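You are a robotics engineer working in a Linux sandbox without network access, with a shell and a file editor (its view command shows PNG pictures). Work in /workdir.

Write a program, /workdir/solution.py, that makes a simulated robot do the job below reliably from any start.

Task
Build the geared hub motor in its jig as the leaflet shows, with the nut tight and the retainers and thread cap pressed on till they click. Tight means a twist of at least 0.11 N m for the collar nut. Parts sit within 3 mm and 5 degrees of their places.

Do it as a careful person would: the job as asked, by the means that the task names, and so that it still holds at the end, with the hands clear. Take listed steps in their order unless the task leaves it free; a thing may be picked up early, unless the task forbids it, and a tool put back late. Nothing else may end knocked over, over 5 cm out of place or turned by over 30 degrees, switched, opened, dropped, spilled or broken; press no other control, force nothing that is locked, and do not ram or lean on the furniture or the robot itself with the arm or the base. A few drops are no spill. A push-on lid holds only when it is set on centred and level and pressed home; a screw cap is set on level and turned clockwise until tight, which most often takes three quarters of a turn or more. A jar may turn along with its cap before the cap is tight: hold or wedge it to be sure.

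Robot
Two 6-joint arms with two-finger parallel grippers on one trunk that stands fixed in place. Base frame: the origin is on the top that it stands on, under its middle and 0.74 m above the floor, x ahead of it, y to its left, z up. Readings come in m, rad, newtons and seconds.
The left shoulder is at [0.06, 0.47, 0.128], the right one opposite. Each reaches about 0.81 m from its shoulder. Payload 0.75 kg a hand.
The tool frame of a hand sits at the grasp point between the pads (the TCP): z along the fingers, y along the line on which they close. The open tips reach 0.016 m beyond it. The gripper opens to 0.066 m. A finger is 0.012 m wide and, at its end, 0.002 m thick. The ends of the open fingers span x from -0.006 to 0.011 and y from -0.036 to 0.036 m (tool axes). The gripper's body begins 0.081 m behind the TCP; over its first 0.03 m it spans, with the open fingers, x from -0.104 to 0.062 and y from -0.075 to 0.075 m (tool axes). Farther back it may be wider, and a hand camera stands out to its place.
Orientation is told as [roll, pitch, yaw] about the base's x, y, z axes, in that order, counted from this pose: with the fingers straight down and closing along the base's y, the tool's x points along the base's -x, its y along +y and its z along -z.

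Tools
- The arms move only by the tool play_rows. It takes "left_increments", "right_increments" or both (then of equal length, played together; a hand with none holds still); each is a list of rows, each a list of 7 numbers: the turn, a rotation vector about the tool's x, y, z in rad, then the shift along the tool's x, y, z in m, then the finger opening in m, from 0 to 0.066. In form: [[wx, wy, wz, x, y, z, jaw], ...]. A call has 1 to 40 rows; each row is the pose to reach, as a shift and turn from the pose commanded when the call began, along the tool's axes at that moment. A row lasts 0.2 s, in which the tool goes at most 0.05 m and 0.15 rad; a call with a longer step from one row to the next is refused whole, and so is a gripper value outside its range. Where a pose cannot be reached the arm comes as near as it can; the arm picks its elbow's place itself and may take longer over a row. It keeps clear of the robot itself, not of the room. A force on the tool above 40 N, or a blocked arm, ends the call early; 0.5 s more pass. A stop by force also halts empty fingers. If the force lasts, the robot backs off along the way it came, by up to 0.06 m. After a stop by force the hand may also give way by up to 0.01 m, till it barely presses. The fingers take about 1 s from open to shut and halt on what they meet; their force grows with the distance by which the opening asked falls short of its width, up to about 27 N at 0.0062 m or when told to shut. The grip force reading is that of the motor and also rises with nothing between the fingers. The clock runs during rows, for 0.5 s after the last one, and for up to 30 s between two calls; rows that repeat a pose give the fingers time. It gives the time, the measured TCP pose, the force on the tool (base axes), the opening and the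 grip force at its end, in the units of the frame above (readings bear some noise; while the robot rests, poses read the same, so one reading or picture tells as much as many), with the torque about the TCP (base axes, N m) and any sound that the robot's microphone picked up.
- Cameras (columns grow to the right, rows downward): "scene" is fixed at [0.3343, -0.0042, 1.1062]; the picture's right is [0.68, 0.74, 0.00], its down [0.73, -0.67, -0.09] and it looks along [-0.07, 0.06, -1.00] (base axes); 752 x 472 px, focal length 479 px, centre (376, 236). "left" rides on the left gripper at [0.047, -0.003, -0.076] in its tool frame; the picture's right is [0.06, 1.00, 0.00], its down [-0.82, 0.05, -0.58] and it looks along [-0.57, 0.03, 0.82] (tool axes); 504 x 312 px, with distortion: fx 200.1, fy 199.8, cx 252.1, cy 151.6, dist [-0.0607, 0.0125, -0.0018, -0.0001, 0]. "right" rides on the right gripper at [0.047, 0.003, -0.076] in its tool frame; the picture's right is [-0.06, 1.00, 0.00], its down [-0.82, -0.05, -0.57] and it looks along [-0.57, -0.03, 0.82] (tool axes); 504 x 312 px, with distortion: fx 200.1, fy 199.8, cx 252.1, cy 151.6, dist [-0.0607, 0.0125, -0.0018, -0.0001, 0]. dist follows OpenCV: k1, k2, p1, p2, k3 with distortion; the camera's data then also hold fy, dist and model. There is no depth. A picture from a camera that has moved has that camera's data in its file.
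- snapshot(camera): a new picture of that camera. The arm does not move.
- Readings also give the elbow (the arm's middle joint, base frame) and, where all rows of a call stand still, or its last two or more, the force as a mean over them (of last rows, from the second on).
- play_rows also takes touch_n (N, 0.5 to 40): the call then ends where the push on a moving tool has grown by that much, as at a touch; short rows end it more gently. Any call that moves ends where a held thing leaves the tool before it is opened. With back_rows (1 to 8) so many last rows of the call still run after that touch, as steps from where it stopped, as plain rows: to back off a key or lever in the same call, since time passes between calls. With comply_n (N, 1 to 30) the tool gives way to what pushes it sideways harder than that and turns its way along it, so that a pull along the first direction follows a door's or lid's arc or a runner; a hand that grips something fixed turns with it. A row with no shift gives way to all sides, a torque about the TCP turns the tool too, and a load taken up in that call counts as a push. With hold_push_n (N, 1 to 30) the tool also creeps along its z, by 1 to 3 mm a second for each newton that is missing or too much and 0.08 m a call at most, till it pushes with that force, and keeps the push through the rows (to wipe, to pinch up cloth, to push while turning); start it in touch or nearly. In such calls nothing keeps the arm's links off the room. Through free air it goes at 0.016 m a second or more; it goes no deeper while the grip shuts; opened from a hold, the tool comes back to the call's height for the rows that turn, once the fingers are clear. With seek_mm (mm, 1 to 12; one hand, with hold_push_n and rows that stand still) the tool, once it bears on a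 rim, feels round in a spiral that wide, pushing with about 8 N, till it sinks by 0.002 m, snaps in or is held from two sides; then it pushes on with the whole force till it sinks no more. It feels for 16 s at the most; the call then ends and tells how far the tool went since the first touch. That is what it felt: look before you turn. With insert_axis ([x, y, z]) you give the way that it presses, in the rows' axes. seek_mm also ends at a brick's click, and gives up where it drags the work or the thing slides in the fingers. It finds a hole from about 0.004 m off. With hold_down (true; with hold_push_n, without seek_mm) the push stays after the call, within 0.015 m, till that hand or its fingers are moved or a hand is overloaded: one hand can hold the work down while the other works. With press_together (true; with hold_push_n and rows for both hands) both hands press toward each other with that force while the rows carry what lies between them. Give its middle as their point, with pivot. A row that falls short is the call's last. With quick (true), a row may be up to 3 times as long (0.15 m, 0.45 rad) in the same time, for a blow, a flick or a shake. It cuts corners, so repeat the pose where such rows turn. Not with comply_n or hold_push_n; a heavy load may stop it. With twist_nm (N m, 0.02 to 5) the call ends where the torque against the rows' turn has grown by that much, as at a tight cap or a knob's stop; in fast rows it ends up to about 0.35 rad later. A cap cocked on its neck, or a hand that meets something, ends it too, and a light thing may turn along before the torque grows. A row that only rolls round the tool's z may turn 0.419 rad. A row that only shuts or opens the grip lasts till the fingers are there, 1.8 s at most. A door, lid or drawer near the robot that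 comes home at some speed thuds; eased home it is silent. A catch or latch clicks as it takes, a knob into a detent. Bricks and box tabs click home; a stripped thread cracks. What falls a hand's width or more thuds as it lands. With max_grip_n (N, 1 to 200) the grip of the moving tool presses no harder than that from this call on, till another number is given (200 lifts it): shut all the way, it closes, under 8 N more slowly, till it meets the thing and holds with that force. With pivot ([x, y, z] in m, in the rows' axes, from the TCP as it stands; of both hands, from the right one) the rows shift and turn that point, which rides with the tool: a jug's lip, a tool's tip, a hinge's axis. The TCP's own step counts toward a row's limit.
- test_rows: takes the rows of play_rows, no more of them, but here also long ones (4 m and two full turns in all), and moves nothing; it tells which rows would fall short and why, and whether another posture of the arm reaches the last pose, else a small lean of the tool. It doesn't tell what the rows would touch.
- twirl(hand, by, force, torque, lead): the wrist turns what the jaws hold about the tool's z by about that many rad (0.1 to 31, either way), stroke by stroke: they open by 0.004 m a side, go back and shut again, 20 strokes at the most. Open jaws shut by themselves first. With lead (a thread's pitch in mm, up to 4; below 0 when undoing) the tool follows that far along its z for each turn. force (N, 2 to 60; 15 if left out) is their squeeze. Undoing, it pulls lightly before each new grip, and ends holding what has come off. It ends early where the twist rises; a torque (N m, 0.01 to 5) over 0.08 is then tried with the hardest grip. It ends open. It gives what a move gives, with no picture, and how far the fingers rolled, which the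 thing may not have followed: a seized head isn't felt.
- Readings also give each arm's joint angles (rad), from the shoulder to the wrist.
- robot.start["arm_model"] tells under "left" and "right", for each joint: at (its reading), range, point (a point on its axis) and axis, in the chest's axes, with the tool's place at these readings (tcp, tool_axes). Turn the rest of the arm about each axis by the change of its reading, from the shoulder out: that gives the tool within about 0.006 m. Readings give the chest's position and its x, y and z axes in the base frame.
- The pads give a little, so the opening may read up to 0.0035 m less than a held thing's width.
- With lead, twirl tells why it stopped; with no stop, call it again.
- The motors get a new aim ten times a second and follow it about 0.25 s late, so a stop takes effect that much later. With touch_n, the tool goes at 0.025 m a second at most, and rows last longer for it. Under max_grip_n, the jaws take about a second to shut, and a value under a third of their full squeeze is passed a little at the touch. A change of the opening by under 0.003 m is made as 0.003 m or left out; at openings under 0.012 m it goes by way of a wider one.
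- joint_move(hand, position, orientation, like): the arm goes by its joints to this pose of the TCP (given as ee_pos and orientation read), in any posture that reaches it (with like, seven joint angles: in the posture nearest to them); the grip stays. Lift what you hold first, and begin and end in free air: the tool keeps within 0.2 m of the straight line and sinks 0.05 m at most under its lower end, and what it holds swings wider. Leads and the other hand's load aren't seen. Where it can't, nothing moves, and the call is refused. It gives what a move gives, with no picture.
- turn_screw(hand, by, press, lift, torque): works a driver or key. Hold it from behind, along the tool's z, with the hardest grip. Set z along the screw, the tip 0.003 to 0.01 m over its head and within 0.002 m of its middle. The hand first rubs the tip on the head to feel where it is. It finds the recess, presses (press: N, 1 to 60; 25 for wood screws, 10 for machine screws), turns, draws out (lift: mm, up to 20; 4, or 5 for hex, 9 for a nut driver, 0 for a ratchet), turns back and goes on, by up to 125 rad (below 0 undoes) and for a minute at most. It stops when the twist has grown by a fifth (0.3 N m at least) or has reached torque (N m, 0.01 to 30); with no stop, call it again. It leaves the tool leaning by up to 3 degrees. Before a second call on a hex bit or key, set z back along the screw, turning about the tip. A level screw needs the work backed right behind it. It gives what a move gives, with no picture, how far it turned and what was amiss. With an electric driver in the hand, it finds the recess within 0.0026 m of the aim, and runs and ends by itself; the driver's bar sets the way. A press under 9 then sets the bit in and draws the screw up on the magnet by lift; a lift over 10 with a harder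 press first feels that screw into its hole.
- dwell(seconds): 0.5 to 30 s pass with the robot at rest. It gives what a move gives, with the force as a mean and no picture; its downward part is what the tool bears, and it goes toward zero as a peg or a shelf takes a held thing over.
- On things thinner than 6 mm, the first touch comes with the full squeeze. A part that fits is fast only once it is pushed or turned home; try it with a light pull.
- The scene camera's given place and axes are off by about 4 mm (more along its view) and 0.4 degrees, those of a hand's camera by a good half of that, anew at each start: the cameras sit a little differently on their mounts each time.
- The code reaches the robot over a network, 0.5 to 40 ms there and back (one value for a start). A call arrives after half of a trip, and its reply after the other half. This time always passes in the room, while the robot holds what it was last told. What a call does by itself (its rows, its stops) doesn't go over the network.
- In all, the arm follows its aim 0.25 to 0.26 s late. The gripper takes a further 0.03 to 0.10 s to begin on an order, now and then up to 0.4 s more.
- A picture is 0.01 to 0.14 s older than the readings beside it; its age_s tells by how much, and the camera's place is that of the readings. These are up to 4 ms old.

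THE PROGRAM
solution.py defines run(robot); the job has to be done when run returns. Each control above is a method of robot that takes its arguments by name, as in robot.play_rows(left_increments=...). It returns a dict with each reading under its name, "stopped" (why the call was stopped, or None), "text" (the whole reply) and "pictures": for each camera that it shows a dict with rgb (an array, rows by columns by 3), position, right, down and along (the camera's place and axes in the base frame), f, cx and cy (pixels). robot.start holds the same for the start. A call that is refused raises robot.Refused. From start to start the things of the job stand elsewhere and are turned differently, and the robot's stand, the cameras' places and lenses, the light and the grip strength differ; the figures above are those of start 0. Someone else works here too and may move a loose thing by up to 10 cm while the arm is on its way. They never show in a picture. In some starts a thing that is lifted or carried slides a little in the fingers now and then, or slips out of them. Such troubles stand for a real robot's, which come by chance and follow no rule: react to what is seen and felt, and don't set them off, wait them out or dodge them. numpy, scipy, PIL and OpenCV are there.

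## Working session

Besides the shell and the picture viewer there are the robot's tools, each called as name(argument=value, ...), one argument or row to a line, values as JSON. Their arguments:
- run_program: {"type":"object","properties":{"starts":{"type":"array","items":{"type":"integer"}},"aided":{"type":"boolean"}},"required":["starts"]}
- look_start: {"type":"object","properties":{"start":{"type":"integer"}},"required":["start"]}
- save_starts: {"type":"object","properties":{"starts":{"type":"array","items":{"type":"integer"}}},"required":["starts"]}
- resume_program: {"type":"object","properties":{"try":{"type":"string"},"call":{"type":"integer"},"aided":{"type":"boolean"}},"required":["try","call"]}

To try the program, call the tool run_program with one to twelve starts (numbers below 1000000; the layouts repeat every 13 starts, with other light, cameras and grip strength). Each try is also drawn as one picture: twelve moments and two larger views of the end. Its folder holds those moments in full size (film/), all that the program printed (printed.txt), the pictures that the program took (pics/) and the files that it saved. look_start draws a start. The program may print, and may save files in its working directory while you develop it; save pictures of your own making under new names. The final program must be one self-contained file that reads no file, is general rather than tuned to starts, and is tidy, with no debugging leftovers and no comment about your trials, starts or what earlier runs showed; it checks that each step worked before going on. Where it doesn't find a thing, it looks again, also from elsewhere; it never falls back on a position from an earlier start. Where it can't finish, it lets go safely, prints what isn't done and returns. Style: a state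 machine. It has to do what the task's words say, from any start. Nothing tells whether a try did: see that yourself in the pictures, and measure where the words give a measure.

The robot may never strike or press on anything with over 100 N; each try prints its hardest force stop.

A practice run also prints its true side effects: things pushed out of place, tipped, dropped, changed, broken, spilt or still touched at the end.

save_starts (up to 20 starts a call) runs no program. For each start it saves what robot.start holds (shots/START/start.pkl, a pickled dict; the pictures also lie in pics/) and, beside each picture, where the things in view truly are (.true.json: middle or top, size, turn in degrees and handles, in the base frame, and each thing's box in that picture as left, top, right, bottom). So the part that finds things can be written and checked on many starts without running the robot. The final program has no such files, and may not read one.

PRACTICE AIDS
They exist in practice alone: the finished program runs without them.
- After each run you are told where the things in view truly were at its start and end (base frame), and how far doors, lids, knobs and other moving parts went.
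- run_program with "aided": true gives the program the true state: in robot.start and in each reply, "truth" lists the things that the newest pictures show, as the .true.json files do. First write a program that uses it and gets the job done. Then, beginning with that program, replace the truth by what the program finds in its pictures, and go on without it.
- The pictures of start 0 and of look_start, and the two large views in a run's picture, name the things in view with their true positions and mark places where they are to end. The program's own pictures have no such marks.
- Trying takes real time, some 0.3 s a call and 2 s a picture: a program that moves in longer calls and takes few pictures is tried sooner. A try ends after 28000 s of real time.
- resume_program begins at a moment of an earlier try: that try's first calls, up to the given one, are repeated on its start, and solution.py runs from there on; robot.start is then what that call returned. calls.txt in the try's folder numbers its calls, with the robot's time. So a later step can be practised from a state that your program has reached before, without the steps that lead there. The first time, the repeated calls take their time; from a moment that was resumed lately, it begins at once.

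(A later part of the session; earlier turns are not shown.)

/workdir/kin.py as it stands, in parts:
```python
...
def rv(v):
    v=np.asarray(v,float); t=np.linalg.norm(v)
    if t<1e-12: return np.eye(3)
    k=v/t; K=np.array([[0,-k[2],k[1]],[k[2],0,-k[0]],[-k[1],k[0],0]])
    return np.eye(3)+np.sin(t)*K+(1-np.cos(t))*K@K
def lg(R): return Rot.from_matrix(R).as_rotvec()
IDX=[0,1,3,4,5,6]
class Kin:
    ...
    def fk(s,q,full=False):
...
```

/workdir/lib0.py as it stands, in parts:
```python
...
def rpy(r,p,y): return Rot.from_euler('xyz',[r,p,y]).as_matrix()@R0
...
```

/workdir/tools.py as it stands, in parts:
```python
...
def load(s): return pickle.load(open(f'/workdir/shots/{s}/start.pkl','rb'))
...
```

run_program(
  starts=[0,4,11],
)

```text
start 0: the program ran to its end; ended at 140 s after 122 calls; force stops 0; side effects: none; picture: runs/006_start0/film.png
truly, at the start (base frame, m): drive cover middle [0.31, -0.119, 0.009], turned 90.0 degrees; sealed bearing middle [0.157, -0.111, 0.005], turned 121.0 degrees; long axle middle [0.065, -0.235, 0.101], turned 90.0 degrees; planet carrier middle [0.295, -0.278, 0.019], turned 61.0 degrees; planet gear middle [0.158, -0.186, 0.006], turned 77.0 degrees; planet gear middle [0.198, -0.254, 0.006], turned 71.0 degrees; planet gear middle [0.101, -0.345, 0.006], turned 58.0 degrees; rotor bell middle [0.065, -0.15, 0.034], turned 90.0 degrees; small stator middle [0.3, 0.19, 0.019], turned 85.0 degrees; hub shell middle [0.013, 0.153, 0.046], turned 70.0 degrees; top cover middle [0.309, 0.307, 0.008], turned 93.0 degrees; sealed bearing middle [0.178, 0.17, 0.005], turned 122.0 degrees; dust seal middle [0.206, 0.344, 0.005], turned 107.0 degrees; brass spacer middle [0.208, 0.233,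 0.007], turned 60.0 degrees; thick washer middle [0.2, 0.425, 0.016], turned 90.0 degrees; gear retainer middle [0.272, 0.124, 0.005], turned 80.0 degrees
truly, at the end (base frame, m): drive cover middle [0.31, -0.119, 0.009], turned 90.0 degrees; sealed bearing middle [0.157, -0.111, 0.005], turned 121.0 degrees; long axle middle [0.065, -0.235, 0.101], turned 90.0 degrees; planet carrier middle [0.295, -0.278, 0.019], turned 61.0 degrees; planet gear middle [0.158, -0.186, 0.006], turned 77.0 degrees; planet gear middle [0.198, -0.254, 0.006], turned 71.0 degrees; planet gear middle [0.101, -0.345, 0.006], turned 58.0 degrees; rotor bell middle [0.065, -0.15, 0.034], turned 90.0 degrees; small stator middle [0.3, 0.19, 0.019], turned 85.0 degrees; hub shell middle [0.013, 0.153, 0.046], turned 70.0 degrees; top cover middle [0.309, 0.307, 0.008], turned 93.0 degrees; sealed bearing middle [0.178, 0.17, 0.005], turned 122.0 degrees; dust seal middle [0.206, 0.344, 0.005], turned 107.0 degrees; brass spacer middle [0.208, 0.233, 0.007], turned 60.0 degrees; thick washer middle [0.2, 0.425, 0.016], turned 90.0 degrees; gear retainer middle [0.272, 0.124, 0.005], turned 80.0 degrees
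 -0.4] None [-1.8, 3.7, -1.7] [1.126, 0.281, 0.0, 1.375, 0.0, 1.48, -0.888] []
left go [0.232  0.0666 0.1691] err [ 1.  -3.1  2.6] [ 0.3 -0.2  0.1] None [-0.2, -0.1, -0.3] [1.169, 0.293, 0.0, 1.367, -0.005, 1.485, -0.618] []
left go [0.2531 0.0659 0.199 ] err [-1.3  0.3 -2.6] [ 0.1 -0.2 -0.3] None [-1.6, 3.4, -1.7] [1.129, 0.305, 0.0, 1.265, -0.003, 1.571, 0.068] []
left go [0.2758 0.0973 0.1419] err [ 2.  -2.7 -7.4] [0.8 0.5 0.6] None [1.9, -4.9, -0.8] [1.012, 0.229, 0.0, 1.588, 0.075, 1.241, -0.614] []
left go [0.2101 0.1151 0.1409] err [-0.2  2.6  7.9] [-1.1 -0.5 -0.2] None [-0.9, 4.0, -1.0] [1.164, 0.276, 0.0, 1.492, 0.009, 1.63, 0.037] []
left go [0.1905 0.025  0.1536] err [-1.4  1.7 -0.5] [ 0.8  0.4 -0.3] None [-1.3, 3.0, 0.1] [1.286, 0.38, 0.0, 1.297, 0.003, 1.48, 0.541] []
left go [0.2431 0.2505 0.1358] err [-1.1 -3.1 -4.2] [-0.3 -0.   0.4] None [1.7, -1.9, 0.1] [0.883, -0.18, 0.0, 2.1, 0.003, 1.216, -1.588] []
left go [0.1878 0.1313 0.1659] err [-0.   4.9  1.2] [-0.6 -0.2 -0.3] None [-1.4, 3.7, -1.3] [1.206, 0.007, 0.0, 1.768, -0.002, 1.356, -1.147] []
left go [0.225  0.2686 0.1885] err [ 0.6 -5.2  1.2] [ 0.1 -0.  -0.2] None [1.4, -3.0, 1.2] [0.897, -0.302, 0.0, 2.016, -0.002, 1.428, -1.031] []
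left go [ 0.289  -0.0202  0.1806] err [ 1.7  3.3 -1. ] [0.5 0.3 0.3] None [-2.3, 5.6, -2.1] [1.127, 0.77, 0.0, 0.541, 0.0, 1.843, -0.361] []
left go [0.2074 0.2859 0.1411] err [-0.8 -3.7 -3.1] [-0.2  0.1 -0.3] None [1.5, -2.9, -0.2] [0.904, -0.351, 0.0, 2.236, 0.003, 1.257, 1.295] []
left go [0.2744 0.2575 0.1925] err [-4.   4.2  0.9] [-0.5 -0.3  0.2] None [-1.6, 2.2, -1.1] [0.778, -0.206, 0.0, 1.913, 0.003, 1.424, 2.073] []
left go [0.2172 0.2554 0.1366] err [ 4.3 -2.1 -2. ] [0.3 0.3 0.7] None [2.5, -2.6, -0.3] [0.93, -0.234, 0.0, 2.142, 0.002, 1.241, 0.62] []
left go [0.2908 0.2519 0.1308] err [-4.1  1.8  2.2] [ 0.  -0.  -0.8] None [-2.3, 2.2, -0.8] [0.675, -0.086, 0.0, 2.0, 0.143, 1.25, 1.379] []
left go [0.2632 0.0416 0.1755] err [ 3.1 -0.  -0.9] [ 0.  -0.2  0.9] None [-2.5, 4.7, -1.9] [1.124, 0.414, 0.0, 1.171, -0.003, 1.557, 0.709] []
left go [0.2653 0.075  0.1588] err [ 1.9 -2.7 -6.5] [ 0.8  0.2 -0.5] None [2.2, -4.5, 0.4] [1.093, 0.332, 0.0, 1.375, -0.003, 1.45, 0.339] []
left go [0.2251 0.1233 0.1549] err [2.2 0.5 2.2] [-0.4  0.1 -0.2] None [1.7, -4.3, 0.8] [1.119, 0.105, 0.0, 1.681, 0.005, 1.353, 0.965] []
left go [0.2238 0.181  0.1463] err [-1.5 -0.7  0.7] [-0.3  0.   0. ] None [2.2, -2.7, 0.0] [1.058, -0.054, 0.0, 1.909, 0.003, 1.283, 0.948] []

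start 4: the program ran to its end; ended at 142 s after 122 calls; force stops 0; side effects: none; picture: runs/006_start4/film.png
truly, at the start (base frame, m): drive cover middle [0.329, -0.217, 0.009], turned 87.0 degrees; sealed bearing middle [0.236, -0.151, 0.005], turned 96.0 degrees; long axle middle [0.115, -0.285, 0.101], turned 90.0 degrees; planet carrier middle [0.343, -0.372, 0.019], turned 64.0 degrees; planet gear middle [0.22, -0.225, 0.006], turned 122.0 degrees; planet gear middle [0.228, -0.288, 0.006], turned 83.0 degrees; planet gear middle [0.169, -0.387, 0.006], turned 82.0 degrees; rotor bell middle [0.115, -0.2, 0.034], turned 90.0 degrees; small stator middle [0.352, 0.104, 0.019], turned 89.0 degrees; hub shell middle [0.062, 0.16, 0.046], turned 95.0 degrees; top cover middle [0.351, 0.282, 0.008], turned 102.0 degrees; sealed bearing middle [0.269, 0.111, 0.005], turned 87.0 degrees; dust seal middle [0.105, 0.3, 0.005], turned 91.0 degrees; brass spacer middle [0.204, 0.165, 0.007], turned 83.0 degrees; thick washer middle [0.25, 0.375, 0.016], turned 90.0 degrees; gear retainer middle [0.332, -0.094, 0.005], turned 76.0 degrees
truly, at the end (base frame, m): drive cover middle [0.329, -0.217, 0.009], turned 87.0 degrees; sealed bearing middle [0.236, -0.151, 0.005], turned 96.0 degrees; long axle middle [0.115, -0.285, 0.101], turned 90.0 degrees; planet carrier middle [0.343, -0.372, 0.019], turned 64.0 degrees; planet gear middle [0.22, -0.225, 0.006], turned 122.0 degrees; planet gear middle [0.228, -0.288, 0.006], turned 83.0 degrees; planet gear middle [0.169, -0.387, 0.006], turned 82.0 degrees; rotor bell middle [0.115, -0.2, 0.034], turned 90.0 degrees; small stator middle [0.352, 0.104, 0.019], turned 89.0 degrees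; hub shell middle [0.062, 0.16, 0.046], turned 95.0 degrees; top cover middle [0.351, 0.282, 0.008], turned 102.0 degrees; sealed bearing middle [0.269, 0.111, 0.005], turned 87.0 degrees; dust seal middle [0.105, 0.3, 0.005], turned 91.0 degrees; brass spacer middle [0.204, 0.165, 0.007], turned 83.0 degrees; thick washer middle [0.25, 0.375, 0.016], turned 90.0 degrees; gear retainer middle [0.332, -0.094, 0.005], turned 76.0 degrees
0.3  0.4 -0.4] None [-1.2, 3.8, -1.4] [1.124, 0.3, 0.0, 1.351, 0.003, 1.499, -0.892] []
left go [0.232  0.0666 0.1691] err [ 2.3 -3.9 -4.6] [0.4 0.3 0.2] None [2.4, -3.4, 0.8] [1.166, 0.302, 0.0, 1.377, 0.0, 1.47, -0.618] []
left go [0.2531 0.0659 0.199 ] err [-2.8  1.7 -0.1] [ 0.2 -0.2 -0. ] None [-0.9, 1.0, -1.9] [1.133, 0.3, 0.0, 1.264, -0.005, 1.58, 0.077] []
left go [0.2758 0.0973 0.1419] err [ 2.3 -3.1  0. ] [0.2 0.  0.4] None [2.5, -3.9, 0.4] [1.012, 0.216, 0.0, 1.583, 0.072, 1.244, -0.618] []
left go [0.2101 0.1151 0.1409] err [1.  4.3 5.7] [-1.  -0.6 -0.4] None [-1.2, 3.4, -0.6] [1.161, 0.272, 0.0, 1.504, 0.005, 1.62, 0.031] []
left go [0.1905 0.025  0.1536] err [-2.3  1.3 -0. ] [ 0.6  0.2 -0.3] None [-2.3, 3.8, -0.9] [1.288, 0.377, 0.0, 1.3, 0.002, 1.477, 0.545] []
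left go [0.2431 0.2505 0.1358] err [-0.5 -4.8 -3.6] [-0.5  0.3  0.6] None [2.0, -2.4, 0.8] [0.881, -0.175, 0.0, 2.091, 0.009, 1.222, -1.588] []
left go [0.1878 0.1313 0.1659] err [-0.7  4.5  1.4] [-0.1 -0.4 -0.1] None [-1.8, 2.9, -1.1] [1.21, 0.01, 0.0, 1.763, -0.007, 1.363, -1.14] []
left go [0.225  0.2686 0.1885] err [ 4.2 -3.7 -1.6] [-0.1 -0.3 -0.2] None [1.5, -2.0, 1.1] [0.883, -0.298, 0.0, 2.023, -0.003, 1.414, -1.049] []
left go [ 0.289  -0.0202  0.1806] err [-2.4  2.4 -0.3] [0.2 0.4 0.1] None [-3.2, 7.6, -2.6] [1.134, 0.75, 0.0, 0.572, 0.005, 1.826, -0.358] []
left go [0.2074 0.2859 0.1411] err [-1.4 -3.2 -0. ] [ 0.   0.3 -0.3] None [1.6, -2.7, 1.1] [0.904, -0.354, 0.0, 2.227, 0.005, 1.272, 1.297] []
left go [0.2744 0.2575 0.1925] err [-1.9  2.3 -1.2] [-0.4 -0.3 -0.1] None [-2.3, 1.8, -1.6] [0.778, -0.195, 0.0, 1.909, 0.002, 1.419, 2.066] []
left go [0.2172 0.2554 0.1366] err [ 2.3 -1.9  0.8] [0.4 0.4 1.2] None [1.7, -2.9, 0.4] [0.935, -0.239, 0.0, 2.136, 0.002, 1.255, 0.634] []
left go [0.2908 0.2519 0.1308] err [-3.7  2.1  1.4] [-0.2 -0.2 -1.3] None [-2.2, 1.2, -0.5] [0.674, -0.086, 0.0, 2.004, 0.145, 1.244, 1.365] []
left go [0.2632 0.0416 0.1755] err [ 4.3  0.1 -0.8] [ 0.3 -0.1  0.9] None [-2.2, 4.2, -1.9] [1.121, 0.419, 0.0, 1.162, -0.002, 1.564, 0.705] []
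left go [0.2653 0.075  0.1588] err [ 2.2 -2.6 -6.9] [0.7 0.2 0. ] None [2.3, -4.7, 0.7] [1.091, 0.332, 0.0, 1.377, -0.002, 1.447, 0.346] []
left go [0.2251 0.1233 0.1549] err [ 0.8 -0.4  1.6] [-0.3 -0.1 -0.3] None [1.3, -3.9, 1.1] [1.124, 0.105, 0.0, 1.681, 0.003, 1.351, 0.965] []
left go [0.2238 0.181  0.1463] err [-0.9 -1.1  2.9] [-0.5 -0.2  0.2] None [2.1, -2.8, 1.1] [1.058, -0.056, 0.0, 1.904, 0.003, 1.286, 0.953] []

start 11: the program ran to its end; ended at 141 s after 122 calls; force stops 0; side effects: none; picture: runs/006_start11/film.png
truly, at the start (base frame, m): drive cover middle [0.304, -0.229, 0.009], turned 88.0 degrees; sealed bearing middle [0.263, -0.128, 0.005], turned 97.0 degrees; long axle middle [0.065, -0.285, 0.101], turned 90.0 degrees; planet carrier middle [0.324, -0.366, 0.019], turned 93.0 degrees; planet gear middle [0.153, -0.211, 0.006], turned 107.0 degrees; planet gear middle [0.196, -0.306, 0.006], turned 83.0 degrees; planet gear middle [0.208, -0.383, 0.006], turned 99.0 degrees; rotor bell middle [0.065, -0.2, 0.034], turned 90.0 degrees; small stator middle [0.321, 0.133, 0.019], turned 110.0 degrees; hub shell middle [0.017, 0.135, 0.046], turned 83.0 degrees; top cover middle [0.322, 0.29, 0.008], turned 90.0 degrees; sealed bearing middle [0.194, 0.154, 0.005], turned 105.0 degrees; dust seal middle [0.142, 0.325, 0.005], turned 65.0 degrees; brass spacer middle [0.049, 0.315, 0.007], turned 96.0 degrees; thick washer middle [0.2, 0.375, 0.016], turned 90.0 degrees; gear retainer middle [0.322, -0.051, 0.005], turned 69.0 degrees
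truly, at the end (base frame, m): drive cover middle [0.304, -0.229, 0.009], turned 88.0 degrees; sealed bearing middle [0.263, -0.128, 0.005], turned 97.0 degrees; long axle middle [0.065, -0.285, 0.101], turned 90.0 degrees; planet carrier middle [0.324, -0.366, 0.019], turned 93.0 degrees; planet gear middle [0.153, -0.211, 0.006], turned 107.0 degrees; planet gear middle [0.196, -0.306, 0.006], turned 83.0 degrees; planet gear middle [0.208, -0.383, 0.006], turned 99.0 degrees; rotor bell middle [0.065, -0.2, 0.034], turned 90.0 degrees; small stator middle [0.321, 0.133, 0.019], turned 110.0 degrees; hub shell middle [0.017, 0.135, 0.046], turned 83.0 degrees; top cover middle [0.322, 0.29, 0.008], turned 90.0 degrees; sealed bearing middle [0.194, 0.154, 0.005], turned 105.0 degrees; dust seal middle [0.142, 0.325, 0.005], turned 65.0 degrees; brass spacer middle [0.049, 0.315, 0.007], turned 96.0 degrees; thick washer middle [0.2, 0.375, 0.016], turned 90.0 degrees; gear retainer middle [0.181, -0.122, 0.005], turned 86.0 degrees
 -0.2 -0.3] None [-2.9, 3.9, -2.2] [1.129, 0.286, 0.0, 1.365, -0.005, 1.491, -0.883] []
left go [0.232  0.0666 0.1691] err [ 3.2 -2.   2.4] [-0.2 -0.3 -0.1] None [1.1, -1.6, 2.0] [1.164, 0.288, 0.0, 1.374, -0.003, 1.475, -0.625] []
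left go [0.2531 0.0659 0.199 ] err [-1.6  0.5 -3.3] [ 0.2  0.1 -0.1] None [-2.1, 4.5, -2.3] [1.127, 0.309, 0.0, 1.264, 0.0, 1.576, 0.072] []
left go [0.2758 0.0973 0.1419] err [ 1.5 -2.6 -6.9] [1.  0.5 0.7] None [3.4, -4.1, -0.2] [1.016, 0.227, 0.0, 1.59, 0.07, 1.243, -0.609] []
left go [0.2101 0.1151 0.1409] err [-1.3  3.5  7.2] [-1.1 -0.9 -0.4] None [-2.7, 4.4, -1.6] [1.168, 0.269, 0.0, 1.503, 0.005, 1.62, 0.037] []
left go [0.1905 0.025  0.1536] err [-0.6  1.  -0.4] [ 0.5  1.  -0.2] None [-0.7, 4.7, 0.1] [1.281, 0.38, 0.0, 1.297, 0.014, 1.477, 0.538] []
left go [0.2431 0.2505 0.1358] err [ 1.2 -4.3 -3.4] [-0.2 -0.2  0.7] None [1.8, -2.3, 0.6] [0.881, -0.173, 0.0, 2.091, -0.002, 1.22, -1.583] []
left go [0.1878 0.1313 0.1659] err [-3.3  5.4  2. ] [-0.4 -0.4 -0.7] None [-1.4, 3.0, 0.1] [1.216, 0.002, 0.0, 1.772, -0.005, 1.36, -1.141] []
left go [0.225  0.2686 0.1885] err [ 0.3 -5.8  1.3] [0.  0.1 0. ] None [2.2, -3.3, 0.1] [0.897, -0.298, 0.0, 2.012, 0.0, 1.429, -1.028] []
left go [ 0.289  -0.0202  0.1806] err [ 0.9  5.  -1.9] [0.3 0.1 0.1] None [-3.4, 6.9, -2.4] [1.129, 0.742, 0.0, 0.595, 0.0, 1.812, -0.365] []
left go [0.2074 0.2859 0.1411] err [ 1.1 -3.9  1. ] [-0.3 -0.   0.1] None [1.6, -2.1, 0.1] [0.899, -0.353, 0.0, 2.222, 0.003, 1.269, 1.297] []
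left go [0.2744 0.2575 0.1925] err [-4.4  3.3 -2.8] [-0.1  0.  -0.5] None [-1.7, 2.2, -1.7] [0.782, -0.199, 0.0, 1.918, 0.003, 1.421, 2.065] []
left go [0.2172 0.2554 0.1366] err [ 4.3 -3.2  0.6] [0.2 0.2 1.3] None [1.9, -2.6, 1.1] [0.932, -0.236, 0.0, 2.135, 0.0, 1.248, 0.632] []
left go [0.2908 0.2519 0.1308] err [-4.7  2.1 -1.2] [ 0.2 -0.  -1.3] None [-2.3, 2.0, -0.2] [0.677, -0.082, 0.0, 2.009, 0.141, 1.241, 1.372] []
left go [0.2632 0.0416 0.1755] err [ 3.  -0.   0.2] [-0.  -0.3  0.9] None [-3.3, 4.5, -1.3] [1.124, 0.414, 0.0, 1.169, -0.003, 1.557, 0.709] []
left go [0.2653 0.075  0.1588] err [ 3.1 -5.1 -5.7] [ 1.   0.3 -0.3] None [2.4, -5.4, 0.2] [1.091, 0.344, 0.0, 1.353, -0.002, 1.464, 0.34] []
left go [0.2251 0.1233 0.1549] err [1.2 1.  2.9] [-0.4 -0.2 -0.2] None [2.5, -4.8, 0.9] [1.122, 0.099, 0.0, 1.684, 0.002, 1.351, 0.967] []
left go [0.2238 0.181  0.1463] err [-1.5 -0.3  1. ] [-0.1  0.   0.2] None [1.0, -2.8, 0.4] [1.058, -0.052, 0.0, 1.906, 0.003, 1.288, 0.953] []
```

```bash
cd /workdir; cat > cam.py <<'E'
import numpy as np, cv2
from kin import rv,lg
def pose_of(pic):
    U,_,V=np.linalg.svd(np.array([pic['right'],pic['down'],pic['along']]).T)
    return np.array(pic['position'],float),U@V
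def project(pic,C,R,P):
    X=(np.asarray(P)-C)@R
    z=np.maximum(X[...,2],1e-4); x=X[...,0]/z; y=X[...,1]/z
    if 'dist' in pic:
        k1,k2,p1,p2,k3=pic['dist']; r2=np.minimum(x*x+y*y,3.); g=1+r2*(k1+r2*(k2+r2*k3))
        x,y=x*g+2*p1*x*y+p2*(r2+2*x*x),y*g+p1*(r2+2*y*y)+2*p2*x*y
    return np.stack([x*pic['f']+pic['cx'],y*pic.get('fy',pic['f'])+pic['cy']],-1)
def rays(pic,uv):
    uv=np.asarray(uv,float); xd=(uv[...,0]-pic['cx'])/pic['f']; yd=(uv[...,1]-pic['cy'])/pic.get('fy',pic['f']); x,y=xd,yd
    if 'dist' in pic:
        k1,k2,p1,p2,k3=pic['dist']
        for _ in range(12):
            r2=x*x+y*y; g=1+r2*(k1+r2*(k2+r2*k3))
            x,y=(xd-2*p1*x*y-p2*(r2+2*x*x))/g,(yd-p1*(r2+2*y*y)-2*p2*x*y)/g
    return np.stack([x,y,np.ones_like(x)],-1)
def onplane(pic,C,R,uv,z=0.):
    d=rays(pic,uv)@R.T
    return C+d*((z-C[2])/d[...,2])[...,None]
E
cat > sfm.py <<'E'
import pickle,sys,numpy as np,cv2
from cam import *
from scipy.optimize import least_squares
from scipy.sparse import lil_matrix
RES=.0008; X0,X1,Y0,Y1=-.1,.40,-.5,.5
xs=np.arange(X0,X1,RES); ys=np.arange(Y0,Y1,RES)
G=np.stack([*np.meshgrid(xs,ys,indexing='ij'),np.zeros((len(xs),len(ys)))],-1)
def tablemask(rgb):
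    f=cv2.GaussianBlur(rgb,(0,0),1).astype(np.float32)+1
    m=((f[...,1]>1.1*f[...,0])&(f[...,1]>1.03*f[...,2])&(f[...,1]>60)).astype(np.uint8)
    m=cv2.morphologyEx(m,cv2.MORPH_CLOSE,np.ones((3,3)))
    return cv2.erode(m,np.ones((7,7)))
def rect(pic,C,R):
    uv=project(pic,C,R,G).astype(np.float32)
    g=np.log(pic['rgb'][...,1].astype(np.float32)+5)
    m=tablemask(pic['rgb'])
    im=cv2.remap(g,uv[...,0],uv[...,1],cv2.INTER_CUBIC); m=cv2.remap(m,uv[...,0],uv[...,1],cv2.INTER_NEAREST)
    d=np.linalg.norm(G-C,axis=-1); m=(m>0)&(d<.42)&((G-C)@R[:,2]>.5*d)
    m=m.astype(np.float32)
    lo=cv2.GaussianBlur(im*m,(0,0),10)/(cv2.GaussianBlur(m,(0,0),10)+1e-4)
    return cv2.GaussianBlur((im-lo)*m,(0,0),1.2),m
def feats(pic,C,R):
    im,m=rect(pic,C,R)
    u8=np.clip(128+im*400,0,255).astype(np.uint8)
    s=cv2.SIFT_create(600,contrastThreshold=.02)
    k=s.detect(u8,cv2.erode(m.astype(np.uint8),np.ones((7,7))))
    seen=set();kk=[]
    for a in k:
        if a.pt not in seen and a.size<18: seen.add(a.pt); a.angle=0; kk.append(a)
    k,d=s.compute(u8,kk)
    if d is None: return np.zeros((0,3)),np.zeros((0,128),np.float32),np.zeros((0,2))
    P=np.array([[X0+(a.pt[1]-.25)*RES,Y0+(a.pt[0]-.25)*RES,0] for a in k])
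    return P,d,project(pic,C,R,P)
def run(path):
    st,out=pickle.load(open(path,'rb'))
    pics=[o[2] for o in out]; nom=[pose_of(p) for p in pics]; poses=list(nom)
    for it,rad in enumerate((.04,.004)):
        F=[feats(p,*c) for p,c in zip(pics,poses)]
        pairs=[]
        for i in range(len(F)):
            for j in range(i):
                a,b=F[i],F[j]
                if len(a[0])<8 or len(b[0])<8: continue
                dd=np.sqrt(np.maximum(0,(a[1]**2).sum(1)[:,None]+(b[1]**2).sum(1)[None]-2*a[1]@b[1].T))
                dd[np.linalg.norm(a[0][:,None]-b[0][None],axis=-1)>rad]=1e4
                k=dd.argmin(1); ok=(dd.argmin(0)[k]==np.arange(len(k)))&(dd.min(1)<230)
                I=np.where(ok)[0]; K=k[I]
                if len(I)<10: continue
                H,inl=cv2.findHomography(a[0][I,:2]*1000,b[0][K,:2]*1000,cv2.RANSAC,1.2)
                if H is None or inl.sum()<10: continue
                inl=inl[:,0]>0; I=I[inl];K=K[inl]
                pairs+= [(i,j,*a[2][x],*b[2][y]) for x,y in zip(I,K)]
        M=np.array(pairs); M=M[np.random.default_rng(0).permutation(len(M))[:15000]]
        I=M[:,0].astype(int);J=M[:,1].astype(int); ra=rays(pics[0],M[:,2:4]); rb=rays(pics[0],M[:,4:6]); n=len(pics)
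        def unpack(x):
            x=x.reshape(n,6); return np.array([c[0] for c in nom])+x[:,:3],np.array([rv(v)@c[1] for v,c in zip(x[:,3:],nom)])
        def res(x):
            C,R=unpack(x); da=np.einsum('nij,nj->ni',R[I],ra); db=np.einsum('nij,nj->ni',R[J],rb)
            A=C[I]-da*(C[I,2]/da[:,2])[:,None]; Bq=C[J]-db*(C[J,2]/db[:,2])[:,None]
            w=200/np.sqrt(((A-C[I])**2).sum(1)+((Bq-C[J])**2).sum(1))
            return np.r_[((A-Bq)[:,:2]*w[:,None]).ravel(),(x.reshape(n,6)*[30,30,30,3,3,3]).ravel()]
        x=np.zeros(n*6)
        for k in range(10):
            r=res(x); Jm=np.zeros((n*6,n*6)); 
            m=len(M)*2; w=np.r_[np.repeat(1/(1+(r[:m].reshape(-1,2)**2).sum(1)/(.5 if k>4 else 20)**2),2),np.ones(n*6)]
            from scipy.sparse import coo_matrix
            rows=[];cols=[];vals=[]
            C,R=unpack(x)
            def side(C,R,ray):
                d=np.einsum('nij,nj->ni',R,ray); t=-C[:,2]/d[:,2]; A=C+d*t[:,None]
                Pm=np.zeros((len(d),2,3)); Pm[:,0,0]=Pm[:,1,1]=1; Pm[:,:,2]=-d[:,:2]/d[:,2:]
                v=A-C; S=np.stack([np.cross(e,v) for e in np.eye(3)],-1)
                return A,np.concatenate([Pm,Pm@S],-1)
            A,Ja=side(C[I],R[I],ra); Bq,Jb=side(C[J],R[J],rb); ww=200/np.sqrt(((A-C[I])**2).sum(1)+((Bq-C[J])**2).sum(1))
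            rr=np.repeat(np.arange(m),6)
            Js=coo_matrix((np.r_[(Ja*ww[:,None,None]).ravel(),(-Jb*ww[:,None,None]).ravel(),np.tile([30,30,30,3,3,3],n)],(np.r_[rr,rr,m+np.arange(n*6)],np.r_[(np.repeat(I,2)[:,None]*6+np.arange(6)).ravel(),(np.repeat(J,2)[:,None]*6+np.arange(6)).ravel(),np.arange(n*6)]))).tocsr()
            H=(Js.T@Js.multiply(w[:,None])).toarray(); x-=np.linalg.solve(H,Js.T@(w*r))
        r=res(x)[:m]; C,R=unpack(x); poses=list(zip(C,R))
        cnt=np.bincount(np.r_[I,J],minlength=n)
        print(len(M),'median px',np.median(np.abs(r)),cnt.min())
    pickle.dump((poses,cnt,M),open(path.replace('cal.pkl','sfm.pkl'),'wb'))
    acc=0;w=0
    for p,c in zip(pics,poses): im,m=rect(p,*c); acc=acc+im*m; w=w+m
    cv2.imwrite(path.replace('cal.pkl','mosaic.png'),np.clip(128+acc/(w+1e-3)*400,0,255).astype(np.uint8)[::-1,::-1])
if __name__=='__main__':
    for p in sys.argv[1:]: run(p)
E
time python3 sfm.py runs/006_start0/cal.pkl runs/006_start4/cal.pkl runs/006_start11/cal.pkl
python3 -c "
import pickle
from cam import *
from kin import *
from lib0 import rpy
np.set_printoptions(precision=1,suppress=True,linewidth=150)
st,out=pickle.load(open('runs/006_start0/cal.pkl','rb')); poses,cnt,M=pickle.load(open('runs/006_start0/sfm.pkl','rb'))
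for (h,o,p),(C,R),n in list(zip(out,poses,cnt))[::2]:
    c,r=pose_of(p); dR=R@r.T; tcp=np.array(o[h+'_ee_pos']); T=rpy(*o[h+'_orientation'])
    print(h[0],n,np.degrees(np.array(o[h+'_joint angles'])[IDX]).round(),'dC',(C-c)*1e3,'dTCP',(C+dR@(tcp-c)-tcp)*1e3,'rot',np.degrees(lg(dR)),'tool',np.degrees(T.T@lg(dR)))
"
```

```text
15000 median px 0.07906511292796495 122
15000 median px 0.08226078850818781 128
15000 median px 0.09932666877228497 154
15000 median px 0.09711845244079106 177
15000 median px 0.08634739861919384 103
15000 median px 0.09074310426021752 116
r 719 [ 57.   1. 113. -13.  91. -26.] dC [ -2.6  40.7 -31.7] dTCP [ -0.5  40.  -31.7] rot [-0.5 -1.4  0.5] tool [1.5 0.4 0.2]
r 499 [ 42. -11. 111.   5.  95.  17.] dC [  1.2  42.6 -41.3] dTCP [  2.9  41.2 -41. ] rot [-1.  -1.1  0.2] tool [ 1.4 -0.6  0.1]
r 387 [59. 13. 86. -0. 81. 26.] dC [ -4.5  18.2 -35.8] dTCP [ -2.8  17.7 -35.1] rot [-0.5 -1.3  0.1] tool [ 1.1 -0.8 -0.1]
r 838 [ 61. -18. 117.   0.  83.  -5.] dC [  8.1  40.  -38.6] dTCP [  9.5  39.5 -38.5] rot [-0.4 -1.2  0.2] tool [ 1.2 -0.1 -0.2]
r 796 [ 66.  -3. 102.   0.  81. -24.] dC [  2.4  28.5 -38.4] dTCP [  3.7  28.2 -38.5] rot [-0.2 -1.1  0.2] tool [ 1.1  0.2 -0.2]
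r 774 [ 57.  12. 103.   3. 102.   5.] dC [  0.9  31.8 -31.6] dTCP [  3.2  30.6 -31.5] rot [-0.7 -1.4  0.6] tool [ 1.6 -0.3  0.5]
r 825 [ 56.   4. 100.  -0.  76.  -8.] dC [ -4.3  28.3 -33.9] dTCP [ -3.   27.9 -33.7] rot [-0.4 -1.1  0.3] tool [ 1.2 -0.1 -0.3]
r 395 [ 73.  51.  25.   4. 109.  38.] dC [  2.9  -5.8 -33.3] dTCP [  4.9  -6.5 -32.6] rot [-0.4 -1.4 -0.2] tool [ 1.1 -0.9  0.3]
r 304 [ 51.   0. 105.   0.  75. 100.] dC [ -4.8  22.6 -34.8] dTCP [ -3.3  21.6 -33.7] rot [-0.9 -1.   0.3] tool [-0.2 -1.3 -0.3]
r 873 [46. 14. 97. 34. 75. 73.] dC [ -8.6  15.2 -34.1] dTCP [ -7.5  13.3 -34.1] rot [-1.2 -0.7  0.6] tool [ 0.7 -1.3 -0.2]
r 151 [ 55. -24. 127.   0.  76. 145.] dC [  4.8  33.4 -34.6] dTCP [  6.2  32.2 -33.9] rot [-0.9 -0.9  0.3] tool [-0.9 -0.9 -0.3]
r 466 [ 43. -11. 115.   7.  90.  25.] dC [  2.6  41.1 -38.5] dTCP [  4.3  39.7 -38.1] rot [-1.  -1.1  0.3] tool [ 1.4 -0.8  0.1]
r 917 [ 72.   2.  95.   1.  80. 166.] dC [  4.9   8.5 -40.3] dTCP [  6.5   7.7 -39.9] rot [-0.5 -1.   0.3] tool [-1.  -0.5 -0.3]
r 891 [ 75.  24.  69.  -0.  87. 140.] dC [  5.2  -5.8 -36.7] dTCP [  6.8  -6.5 -35.9] rot [-0.6 -1.2  0.1] tool [-0.8 -1.  -0.1]
r 780 [ 75.  46.  23.  -0. 111.  99.] dC [  5.8 -11.3 -41.5] dTCP [  7.1 -12.1 -40.4] rot [-0.4 -1.1 -0.4] tool [-0.1 -1.2  0.4]
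l 150 [ 65.  11.  81.  -1.  88. 152.] dC [ -2.5  -5.1 -40.8] dTCP [ -3.5  -3.5 -39.7] rot [ 1.2  1.3 -0.8] tool [-1.3 -1.2  0.8]
l 224 [ 73.  15.  87.   0.  79. 139.] dC [  8.8  -2.4 -33.3] dTCP [  7.8  -0.7 -32.4] rot [ 1.5  1.2 -0.6] tool [-1.7 -0.9  0.6]
l 205 [ 57. -25. 125.   0.  80. 142.] dC [  4.3 -33.8 -36.5] dTCP [  2.9 -32.4 -35.6] rot [ 1.   1.5 -0.7] tool [-1.6 -0.9  0.7]
l 150 [ 50. -19. 120.   0.  79.  38.] dC [  4.4 -41.5 -35.1] dTCP [  2.8 -40.8 -36.2] rot [ 0.9  1.2 -0.6] tool [-0.6  1.3  0.6]
l 624 [68. 33. 58. -0. 89. 31.] dC [  2.4  -2.7 -31.6] dTCP [  0.7  -1.4 -32.9] rot [ 1.4  1.  -0.9] tool [-0.5  1.7  0.9]
l 283 [68. 23. 75.  0. 81. 29.] dC [  4.4  -9.1 -31.1] dTCP [  2.8  -7.9 -32.4] rot [ 1.4  0.9 -0.8] tool [-0.4  1.6  0.8]
l 446 [ 65.  16.  79.   0.  85. -51.] dC [ -7.9 -16.3 -36.5] dTCP [ -9.8 -14.8 -37. ] rot [ 1.   1.  -0.8] tool [1.3 0.5 0.8]
l 291 [65. 17. 72. -0. 90.  4.] dC [ -1.1 -15.7 -39.1] dTCP [ -2.9 -14.5 -40.4] rot [ 1.2  1.  -0.9] tool [0.3 1.5 0.9]
l 442 [67. 16. 85.  1. 93.  2.] dC [  3.9 -21.1 -32.9] dTCP [  1.5 -19.7 -33.6] rot [ 1.1  1.4 -0.7] tool [0.6 1.6 0.9]
l 155 [ 51. -10. 120.   0.  70. -91.] dC [-10.1 -39.1 -30.8] dTCP [-12.2 -38.1 -30.2] rot [ 0.5  1.4 -0.5] tool [ 1.3 -0.8  0.4]
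l 260 [ 51. -17. 116.  -0.  82. -59.] dC [ -5.1 -44.5 -38.1] dTCP [ -7.4 -43.5 -38.3] rot [ 0.6  1.3 -0.8] tool [1.4 0.1 0.8]
l 128 [ 52. -20. 128.   0.  72.  74.] dC [  7.2 -37.7 -30.1] dTCP [  5.5 -36.9 -30.9] rot [ 0.9  1.5 -0.6] tool [-1.4  1.   0.6]
l 152 [ 53. -13. 123.   0.  71.  36.] dC [  5.2 -38.2 -29.7] dTCP [  3.4 -37.4 -30.8] rot [ 1.   1.2 -0.6] tool [-0.6  1.5  0.6]
l 679 [64. 24. 67. -0. 89. 41.] dC [ -0.1  -7.8 -36.5] dTCP [ -1.5  -6.9 -37.5] rot [ 1.2  0.9 -0.9] tool [-0.7  1.3  0.9]
l 482 [64.  6. 96.  0. 78. 55.] dC [  6.  -17.6 -33.9] dTCP [  4.6 -16.8 -34.8] rot [ 1.2  1.  -0.9] tool [-1.   1.1  0.9]
real	1m54.519s
user	2m16.737s
sys	0m8.057s
```

View /workdir/runs/006_start0/mosaic.png

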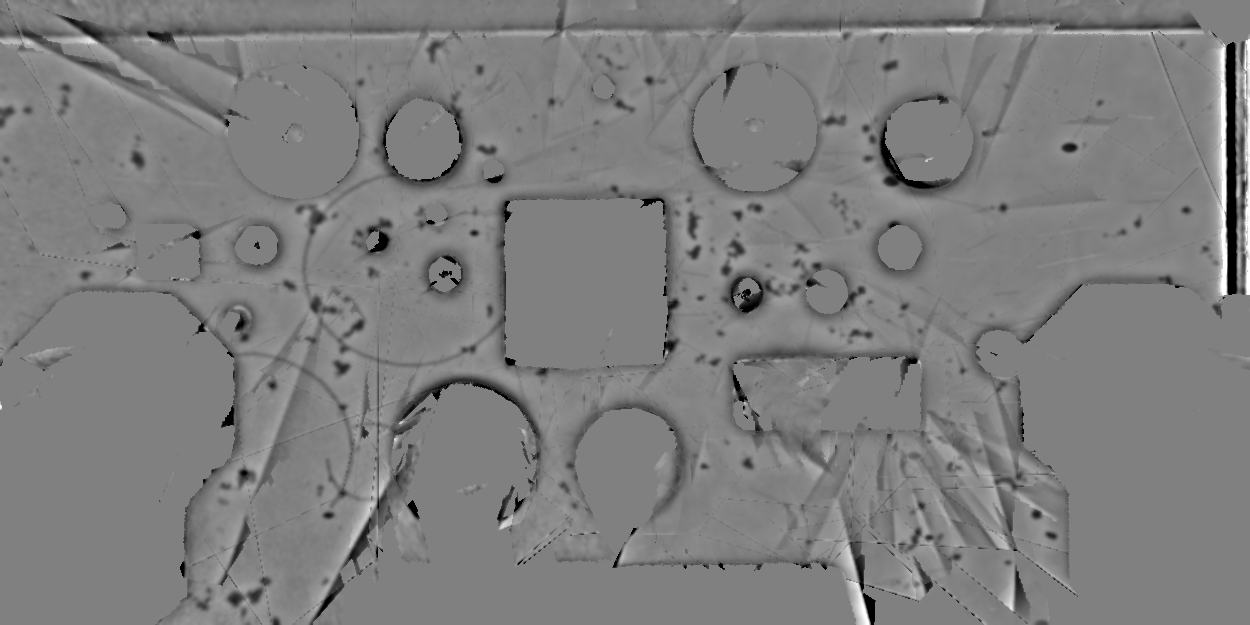

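```bash
cd /workdir; cat > fit1.py <<'E'
import pickle,sys
from cam import *
from kin import *
from lib0 import rpy
from scipy.optimize import least_squares
np.set_printoptions(precision=2,suppress=True,linewidth=170)
def data(run):
    st,out=pickle.load(open(run+'/cal.pkl','rb')); poses,cnt,M=pickle.load(open(run+'/sfm.pkl','rb'))
    K={h:Kin(st,h) for h in ('left','right')}; rows=[]; prev={}
    for (h,o,p),(C,R) in zip(out,poses):
        k=K[h]; c,r=pose_of(p); tcp=np.array(o[h+'_ee_pos']); T=rpy(*o[h+'_orientation'])
        q=np.array(o[h+'_joint angles'])[IDX]
        a,Q,J,P,A=k.fk(q,True)
        # gravity torque: masses at elbow, forearm, wrist, hand
        ms=[(.8,(P[1]+P[2])/2,1),(.32,(P[2]+P[3])/2,2),(.4,(P[3]+P[4])/2,3),(.12,P[5]*.5+P[4]*.5,4),(.55,a-Q[:,2]*.09-Q[:,0]*.012,5)]
        g=np.array([sum(np.cross(x-P[i],[0,0,-9.81*m])@A[i] for m,x,l in ms if l>=i) for i in range(6)])
        dirn=np.sign(q-prev.get(h,q)); prev[h]=q
        rows.append(dict(h=h,q=q,c=c,r=r,C=C,R=R,tcp=tcp,T=T,P=P,A=A,g=g,dirn=dirn,fk=(a,Q),F=np.array(o[h+'_ft_force']),tq=np.array(o[h+'_wrist_torque'])))
    return rows
def basis(d,terms):
    c=d['c']; Jc=np.vstack([np.cross(d['A'],c-d['P']).T,d['A'].T]); B=[];N=[]
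    T=d['T']
    def add(n,v): B.append(v);N.append(n)
    for i in range(3): add(f'ct{i}',np.r_[T[:,i],0,0,0]*1e-3)
    for i in range(3): add(f'cr{i}',np.r_[0,0,0,T[:,i]]*np.pi/180)
    for i in range(5): add(f'q{i}',Jc[:,i]*np.pi/180)
    if 'g' in terms:
        for i in (1,2,3,4): add(f'g{i}',Jc[:,i]*d['g'][i]*np.pi/180)
    if 's' in terms:
        for i in (1,2,3,4): add(f's{i}',Jc[:,i]*np.sign(d['g'][i])*np.pi/180)
    if 'd' in terms:
        for i in range(6): add(f'd{i}',Jc[:,i]*d['dirn'][i]*np.pi/180)
    if 'k' in terms:
        for i in range(6): add(f'k{i}',Jc[:,i]*(d['q'][i]-[1,0,1.5,0,1.5,0][i])*np.pi/180)
    if 'b' in terms:
        for i in range(3): add(f'bt{i}',np.r_[np.eye(3)[i],0,0,0]*1e-3)
        for i in range(2): add(f'br{i}',np.r_[np.cross(np.eye(3)[i],c-d['P'][0]),np.eye(3)[i]]*np.pi/180)
    return np.array(B).T,N
def fit(rows,terms,show=False):
    Bs=[basis(d,terms)[0] for d in rows]; N=basis(rows[0],terms)[1]; n=len(N)
    def res(x):
        s,tx,ty,a=x[:4]; Z=rv([0,0,a]); o=[]
        for d,B in zip(rows,Bs):
            w=x[4:4+n] if d['h']=='left' else x[4+n:]
            C=s*Z@d['C']+[tx,ty,0]; e=np.r_[C-d['c'],lg(Z@d['R']@d['r'].T)]-B@w
            o.append(np.r_[e[:3]*1e3,np.degrees(e[3:])*4])
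        return np.r_[np.ravel(o),x[4:]*.03]
    f=least_squares(res,np.r_[1.15,0,0,0,np.zeros(2*n)]); r=f.fun[:6*len(rows)].reshape(-1,6)/[1,1,1,4,4,4]
    print(terms,'rms',r.std(0),'gauge',f.x[:4])
    if show:
        for o in (4,4+n): print('  ',' '.join(f'{a}={b:.2f}' for a,b in zip(N,f.x[o:o+n])))
    return f,r
if __name__=='__main__':
  for run in ('0','4','11'):
    rows=data('runs/006_start'+run)
    print('fk err',np.array([np.r_[(d['fk'][0]-d['tcp'])*1e3,np.degrees(lg(d['fk'][1]@d['T'].T))] for d in rows]).std(0))
    fit(rows,'',True)
    for t in ('g','gd','gs','gk','gb'): fit(rows,t,t=='g')
    fit(rows,'gsdkb',True)
E
python3 fit1.py
```

```text
fk err [0.27 0.23 0.29 0.07 0.06 0.06]
 rms [0.4  0.42 0.37 0.08 0.07 0.07] gauge [ 1.17 -0.04  0.   -0.  ]
   ct0=-0.49 ct1=-0.09 ct2=-1.24 cr0=-0.18 cr1=-0.08 cr2=1.52 q0=-0.49 q1=0.33 q2=0.03 q3=0.58 q4=1.18
   ct0=0.23 ct1=1.18 ct2=0.84 cr0=0.07 cr1=-0.23 cr2=0.74 q0=0.56 q1=0.08 q2=-0.09 q3=-1.15 q4=-0.00
g rms [0.39 0.37 0.32 0.06 0.08 0.07] gauge [ 1.17 -0.04  0.   -0.  ]
   ct0=-0.47 ct1=-0.13 ct2=-1.12 cr0=-0.18 cr1=-0.07 cr2=1.44 q0=-0.49 q1=0.07 q2=-0.63 q3=0.58 q4=1.18 g1=0.03 g2=0.24 g3=-0.62 g4=-0.35
   ct0=0.23 ct1=1.20 ct2=0.84 cr0=0.07 cr1=-0.22 cr2=0.72 q0=0.60 q1=0.20 q2=-0.59 q3=-1.16 q4=0.02 g1=-0.01 g2=0.14 g3=-0.01 g4=0.10
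gd rms [0.38 0.36 0.31 0.06 0.08 0.05] gauge [ 1.17 -0.04  0.   -0.  ]
gs rms [0.39 0.37 0.32 0.06 0.08 0.07] gauge [ 1.17 -0.04  0.   -0.  ]
gk rms [0.39 0.32 0.31 0.06 0.08 0.06] gauge [ 1.17 -0.04  0.   -0.  ]
gb rms [0.36 0.35 0.26 0.05 0.07 0.06] gauge [ 1.17 -0.04  0.   -0.  ]
gsdkb rms [0.35 0.3  0.23 0.05 0.07 0.05] gauge [ 1.17 -0.04  0.   -0.  ]
   ct0=-0.50 ct1=-0.10 ct2=-0.40 cr0=-0.17 cr1=-0.10 cr2=1.47 q0=-0.37 q1=0.27 q2=-0.12 q3=0.94 q4=1.39 g1=-0.03 g2=0.05 g3=-0.33 g4=0.10 s1=0.27 s2=-0.12 s3=0.02 s4=-0.00 d0=0.00 d1=-0.01 d2=-0.02 d3=-0.01 d4=0.01 d5=-0.03 k0=0.01 k1=0.39 k2=0.23 k3=-0.04 k4=0.14 k5=-0.00 bt0=1.75 bt1=0.45 bt2=-0.28 br0=-0.02 br1=-0.44
   ct0=0.38 ct1=1.22 ct2=-0.29 cr0=0.07 cr1=-0.21 cr2=0.70 q0=0.46 q1=-0.06 q2=-0.01 q3=-1.12 q4=0.10 g1=-0.00 g2=-0.05 g3=-0.06 g4=-0.12 s1=-0.06 s2=-0.01 s3=-0.01 s4=-0.01 d0=0.01 d1=-0.01 d2=-0.04 d3=-0.00 d4=-0.02 d5=-0.02 k0=-0.03 k1=-0.15 k2=-0.14 k3=0.10 k4=-0.11 k5=-0.02 bt0=-1.75 bt1=-0.45 bt2=-1.89 br0=-0.22 br1=0.07
fk err [0.27 0.22 0.31 0.05 0.06 0.06]
 rms [0.36 0.31 0.37 0.04 0.07 0.06] gauge [ 1.22 -0.05 -0.    0.  ]
   ct0=1.07 ct1=-0.57 ct2=-5.91 cr0=-0.09 cr1=-0.35 cr2=0.27 q0=0.43 q1=0.04 q2=0.27 q3=-0.60 q4=1.59
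   ct0=-3.24 ct1=1.93 ct2=1.83 cr0=-0.12 cr1=0.08 cr2=1.74 q0=0.23 q1=0.30 q2=-0.10 q3=-1.31 q4=3.42
g rms [0.36 0.3  0.34 0.04 0.07 0.06] gauge [ 1.22 -0.05 -0.    0.  ]
   ct0=1.07 ct1=-0.58 ct2=-6.06 cr0=-0.09 cr1=-0.35 cr2=0.25 q0=0.45 q1=-0.01 q2=-0.54 q3=-0.61 q4=1.56 g1=0.00 g2=0.27 g3=-0.14 g4=-0.36
   ct0=-3.25 ct1=1.95 ct2=1.98 cr0=-0.13 cr1=0.09 cr2=1.76 q0=0.25 q1=0.22 q2=-0.24 q3=-1.31 q4=3.47 g1=0.01 g2=0.04 g3=0.04 g4=0.25
gd rms [0.32 0.28 0.32 0.05 0.07 0.05] gauge [ 1.22 -0.05 -0.    0.  ]
gs rms [0.36 0.3  0.34 0.04 0.07 0.06] gauge [ 1.22 -0.05 -0.    0.  ]
gk rms [0.33 0.3  0.33 0.04 0.07 0.05] gauge [ 1.22 -0.05 -0.    0.  ]
gb rms [0.31 0.26 0.32 0.04 0.06 0.06] gauge [ 1.22 -0.05 -0.    0.  ]
gsdkb rms [0.29 0.25 0.3  0.04 0.06 0.04] gauge [ 1.22 -0.05 -0.    0.  ]
   ct0=1.06 ct1=-0.59 ct2=-5.27 cr0=-0.09 cr1=-0.36 cr2=0.24 q0=0.29 q1=0.28 q2=-0.31 q3=-0.51 q4=1.51 g1=-0.08 g2=0.28 g3=-0.20 g4=-0.53 s1=0.28 s2=-0.31 s3=0.02 s4=0.03 d0=-0.01 d1=-0.03 d2=-0.04 d3=-0.02 d4=-0.02 d5=-0.04 k0=0.03 k1=0.44 k2=0.11 k3=-0.15 k4=0.08 k5=-0.00 bt0=-1.57 bt1=0.66 bt2=1.42 br0=-0.09 br1=-0.17
   ct0=-3.15 ct1=2.01 ct2=1.67 cr0=-0.12 cr1=0.09 cr2=1.74 q0=0.40 q1=0.08 q2=0.07 q3=-1.17 q4=3.58 g1=0.01 g2=-0.11 g3=0.63 g4=0.23 s1=0.08 s2=0.07 s3=-0.01 s4=0.00 d0=-0.01 d1=-0.01 d2=-0.02 d3=-0.01 d4=-0.01 d5=-0.01 k0=0.11 k1=0.06 k2=0.07 k3=0.31 k4=0.02 k5=-0.02 bt0=1.58 bt1=-0.66 bt2=-0.75 br0=-0.13 br1=-0.13
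fk err [0.29 0.25 0.26 0.06 0.04 0.06]
 rms [0.46 0.43 0.45 0.09 0.08 0.07] gauge [ 1.18 -0.04  0.01 -0.02]
   ct0=-1.09 ct1=-1.64 ct2=0.52 cr0=0.06 cr1=0.02 cr2=0.09 q0=0.54 q1=0.33 q2=-0.42 q3=-3.51 q4=1.35
   ct0=-2.36 ct1=5.19 ct2=1.98 cr0=0.06 cr1=0.03 cr2=5.66 q0=0.78 q1=0.46 q2=-0.22 q3=-0.41 q4=-1.79
g rms [0.44 0.42 0.41 0.07 0.08 0.07] gauge [ 1.18 -0.04  0.01 -0.02]
   ct0=-1.12 ct1=-1.63 ct2=0.87 cr0=0.07 cr1=0.01 cr2=0.13 q0=0.50 q1=0.43 q2=0.40 q3=-3.51 q4=1.41 g1=-0.01 g2=-0.29 g3=0.51 g4=0.43
   ct0=-2.40 ct1=5.15 ct2=1.79 cr0=0.08 cr1=0.03 cr2=5.62 q0=0.75 q1=0.57 q2=-0.60 q3=-0.42 q4=-1.87 g1=-0.01 g2=0.12 g3=-0.73 g4=-0.18
gd rms [0.43 0.39 0.39 0.07 0.08 0.07] gauge [ 1.18 -0.04  0.01 -0.02]
gs rms [0.44 0.41 0.41 0.07 0.08 0.07] gauge [ 1.18 -0.04  0.01 -0.02]
gk rms [0.36 0.37 0.34 0.06 0.08 0.07] gauge [ 1.18 -0.04  0.01 -0.02]
gb rms [0.28 0.25 0.21 0.05 0.06 0.06] gauge [ 1.18 -0.04  0.01 -0.02]
gsdkb rms [0.27 0.25 0.21 0.04 0.06 0.05] gauge [ 1.18 -0.04  0.01 -0.03]
   ct0=-1.16 ct1=-1.58 ct2=1.12 cr0=0.06 cr1=0.05 cr2=0.19 q0=0.99 q1=0.23 q2=-0.58 q3=-3.65 q4=1.26 g1=-0.14 g2=0.26 g3=-0.55 g4=0.33 s1=0.23 s2=-0.58 s3=0.00 s4=-0.03 d0=0.00 d1=-0.01 d2=-0.01 d3=-0.00 d4=-0.00 d5=-0.01 k0=-0.08 k1=0.60 k2=0.01 k3=-0.34 k4=0.14 k5=0.00 bt0=2.87 bt1=-1.42 bt2=0.29 br0=0.35 br1=0.36
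   ct0=-2.66 ct1=4.88 ct2=2.18 cr0=0.09 cr1=0.06 cr2=5.59 q0=0.17 q1=0.13 q2=0.20 q3=-0.13 q4=-1.87 g1=0.02 g2=-0.07 g3=-0.64 g4=-0.04 s1=0.13 s2=0.20 s3=0.01 s4=0.01 d0=-0.01 d1=0.00 d2=-0.02 d3=-0.01 d4=-0.00 d5=-0.02 k0=0.01 k1=-0.14 k2=-0.02 k3=-0.21 k4=0.01 k5=-0.03 bt0=-2.87 bt1=1.42 bt2=-0.59 br0=0.02 br1=-0.38
```

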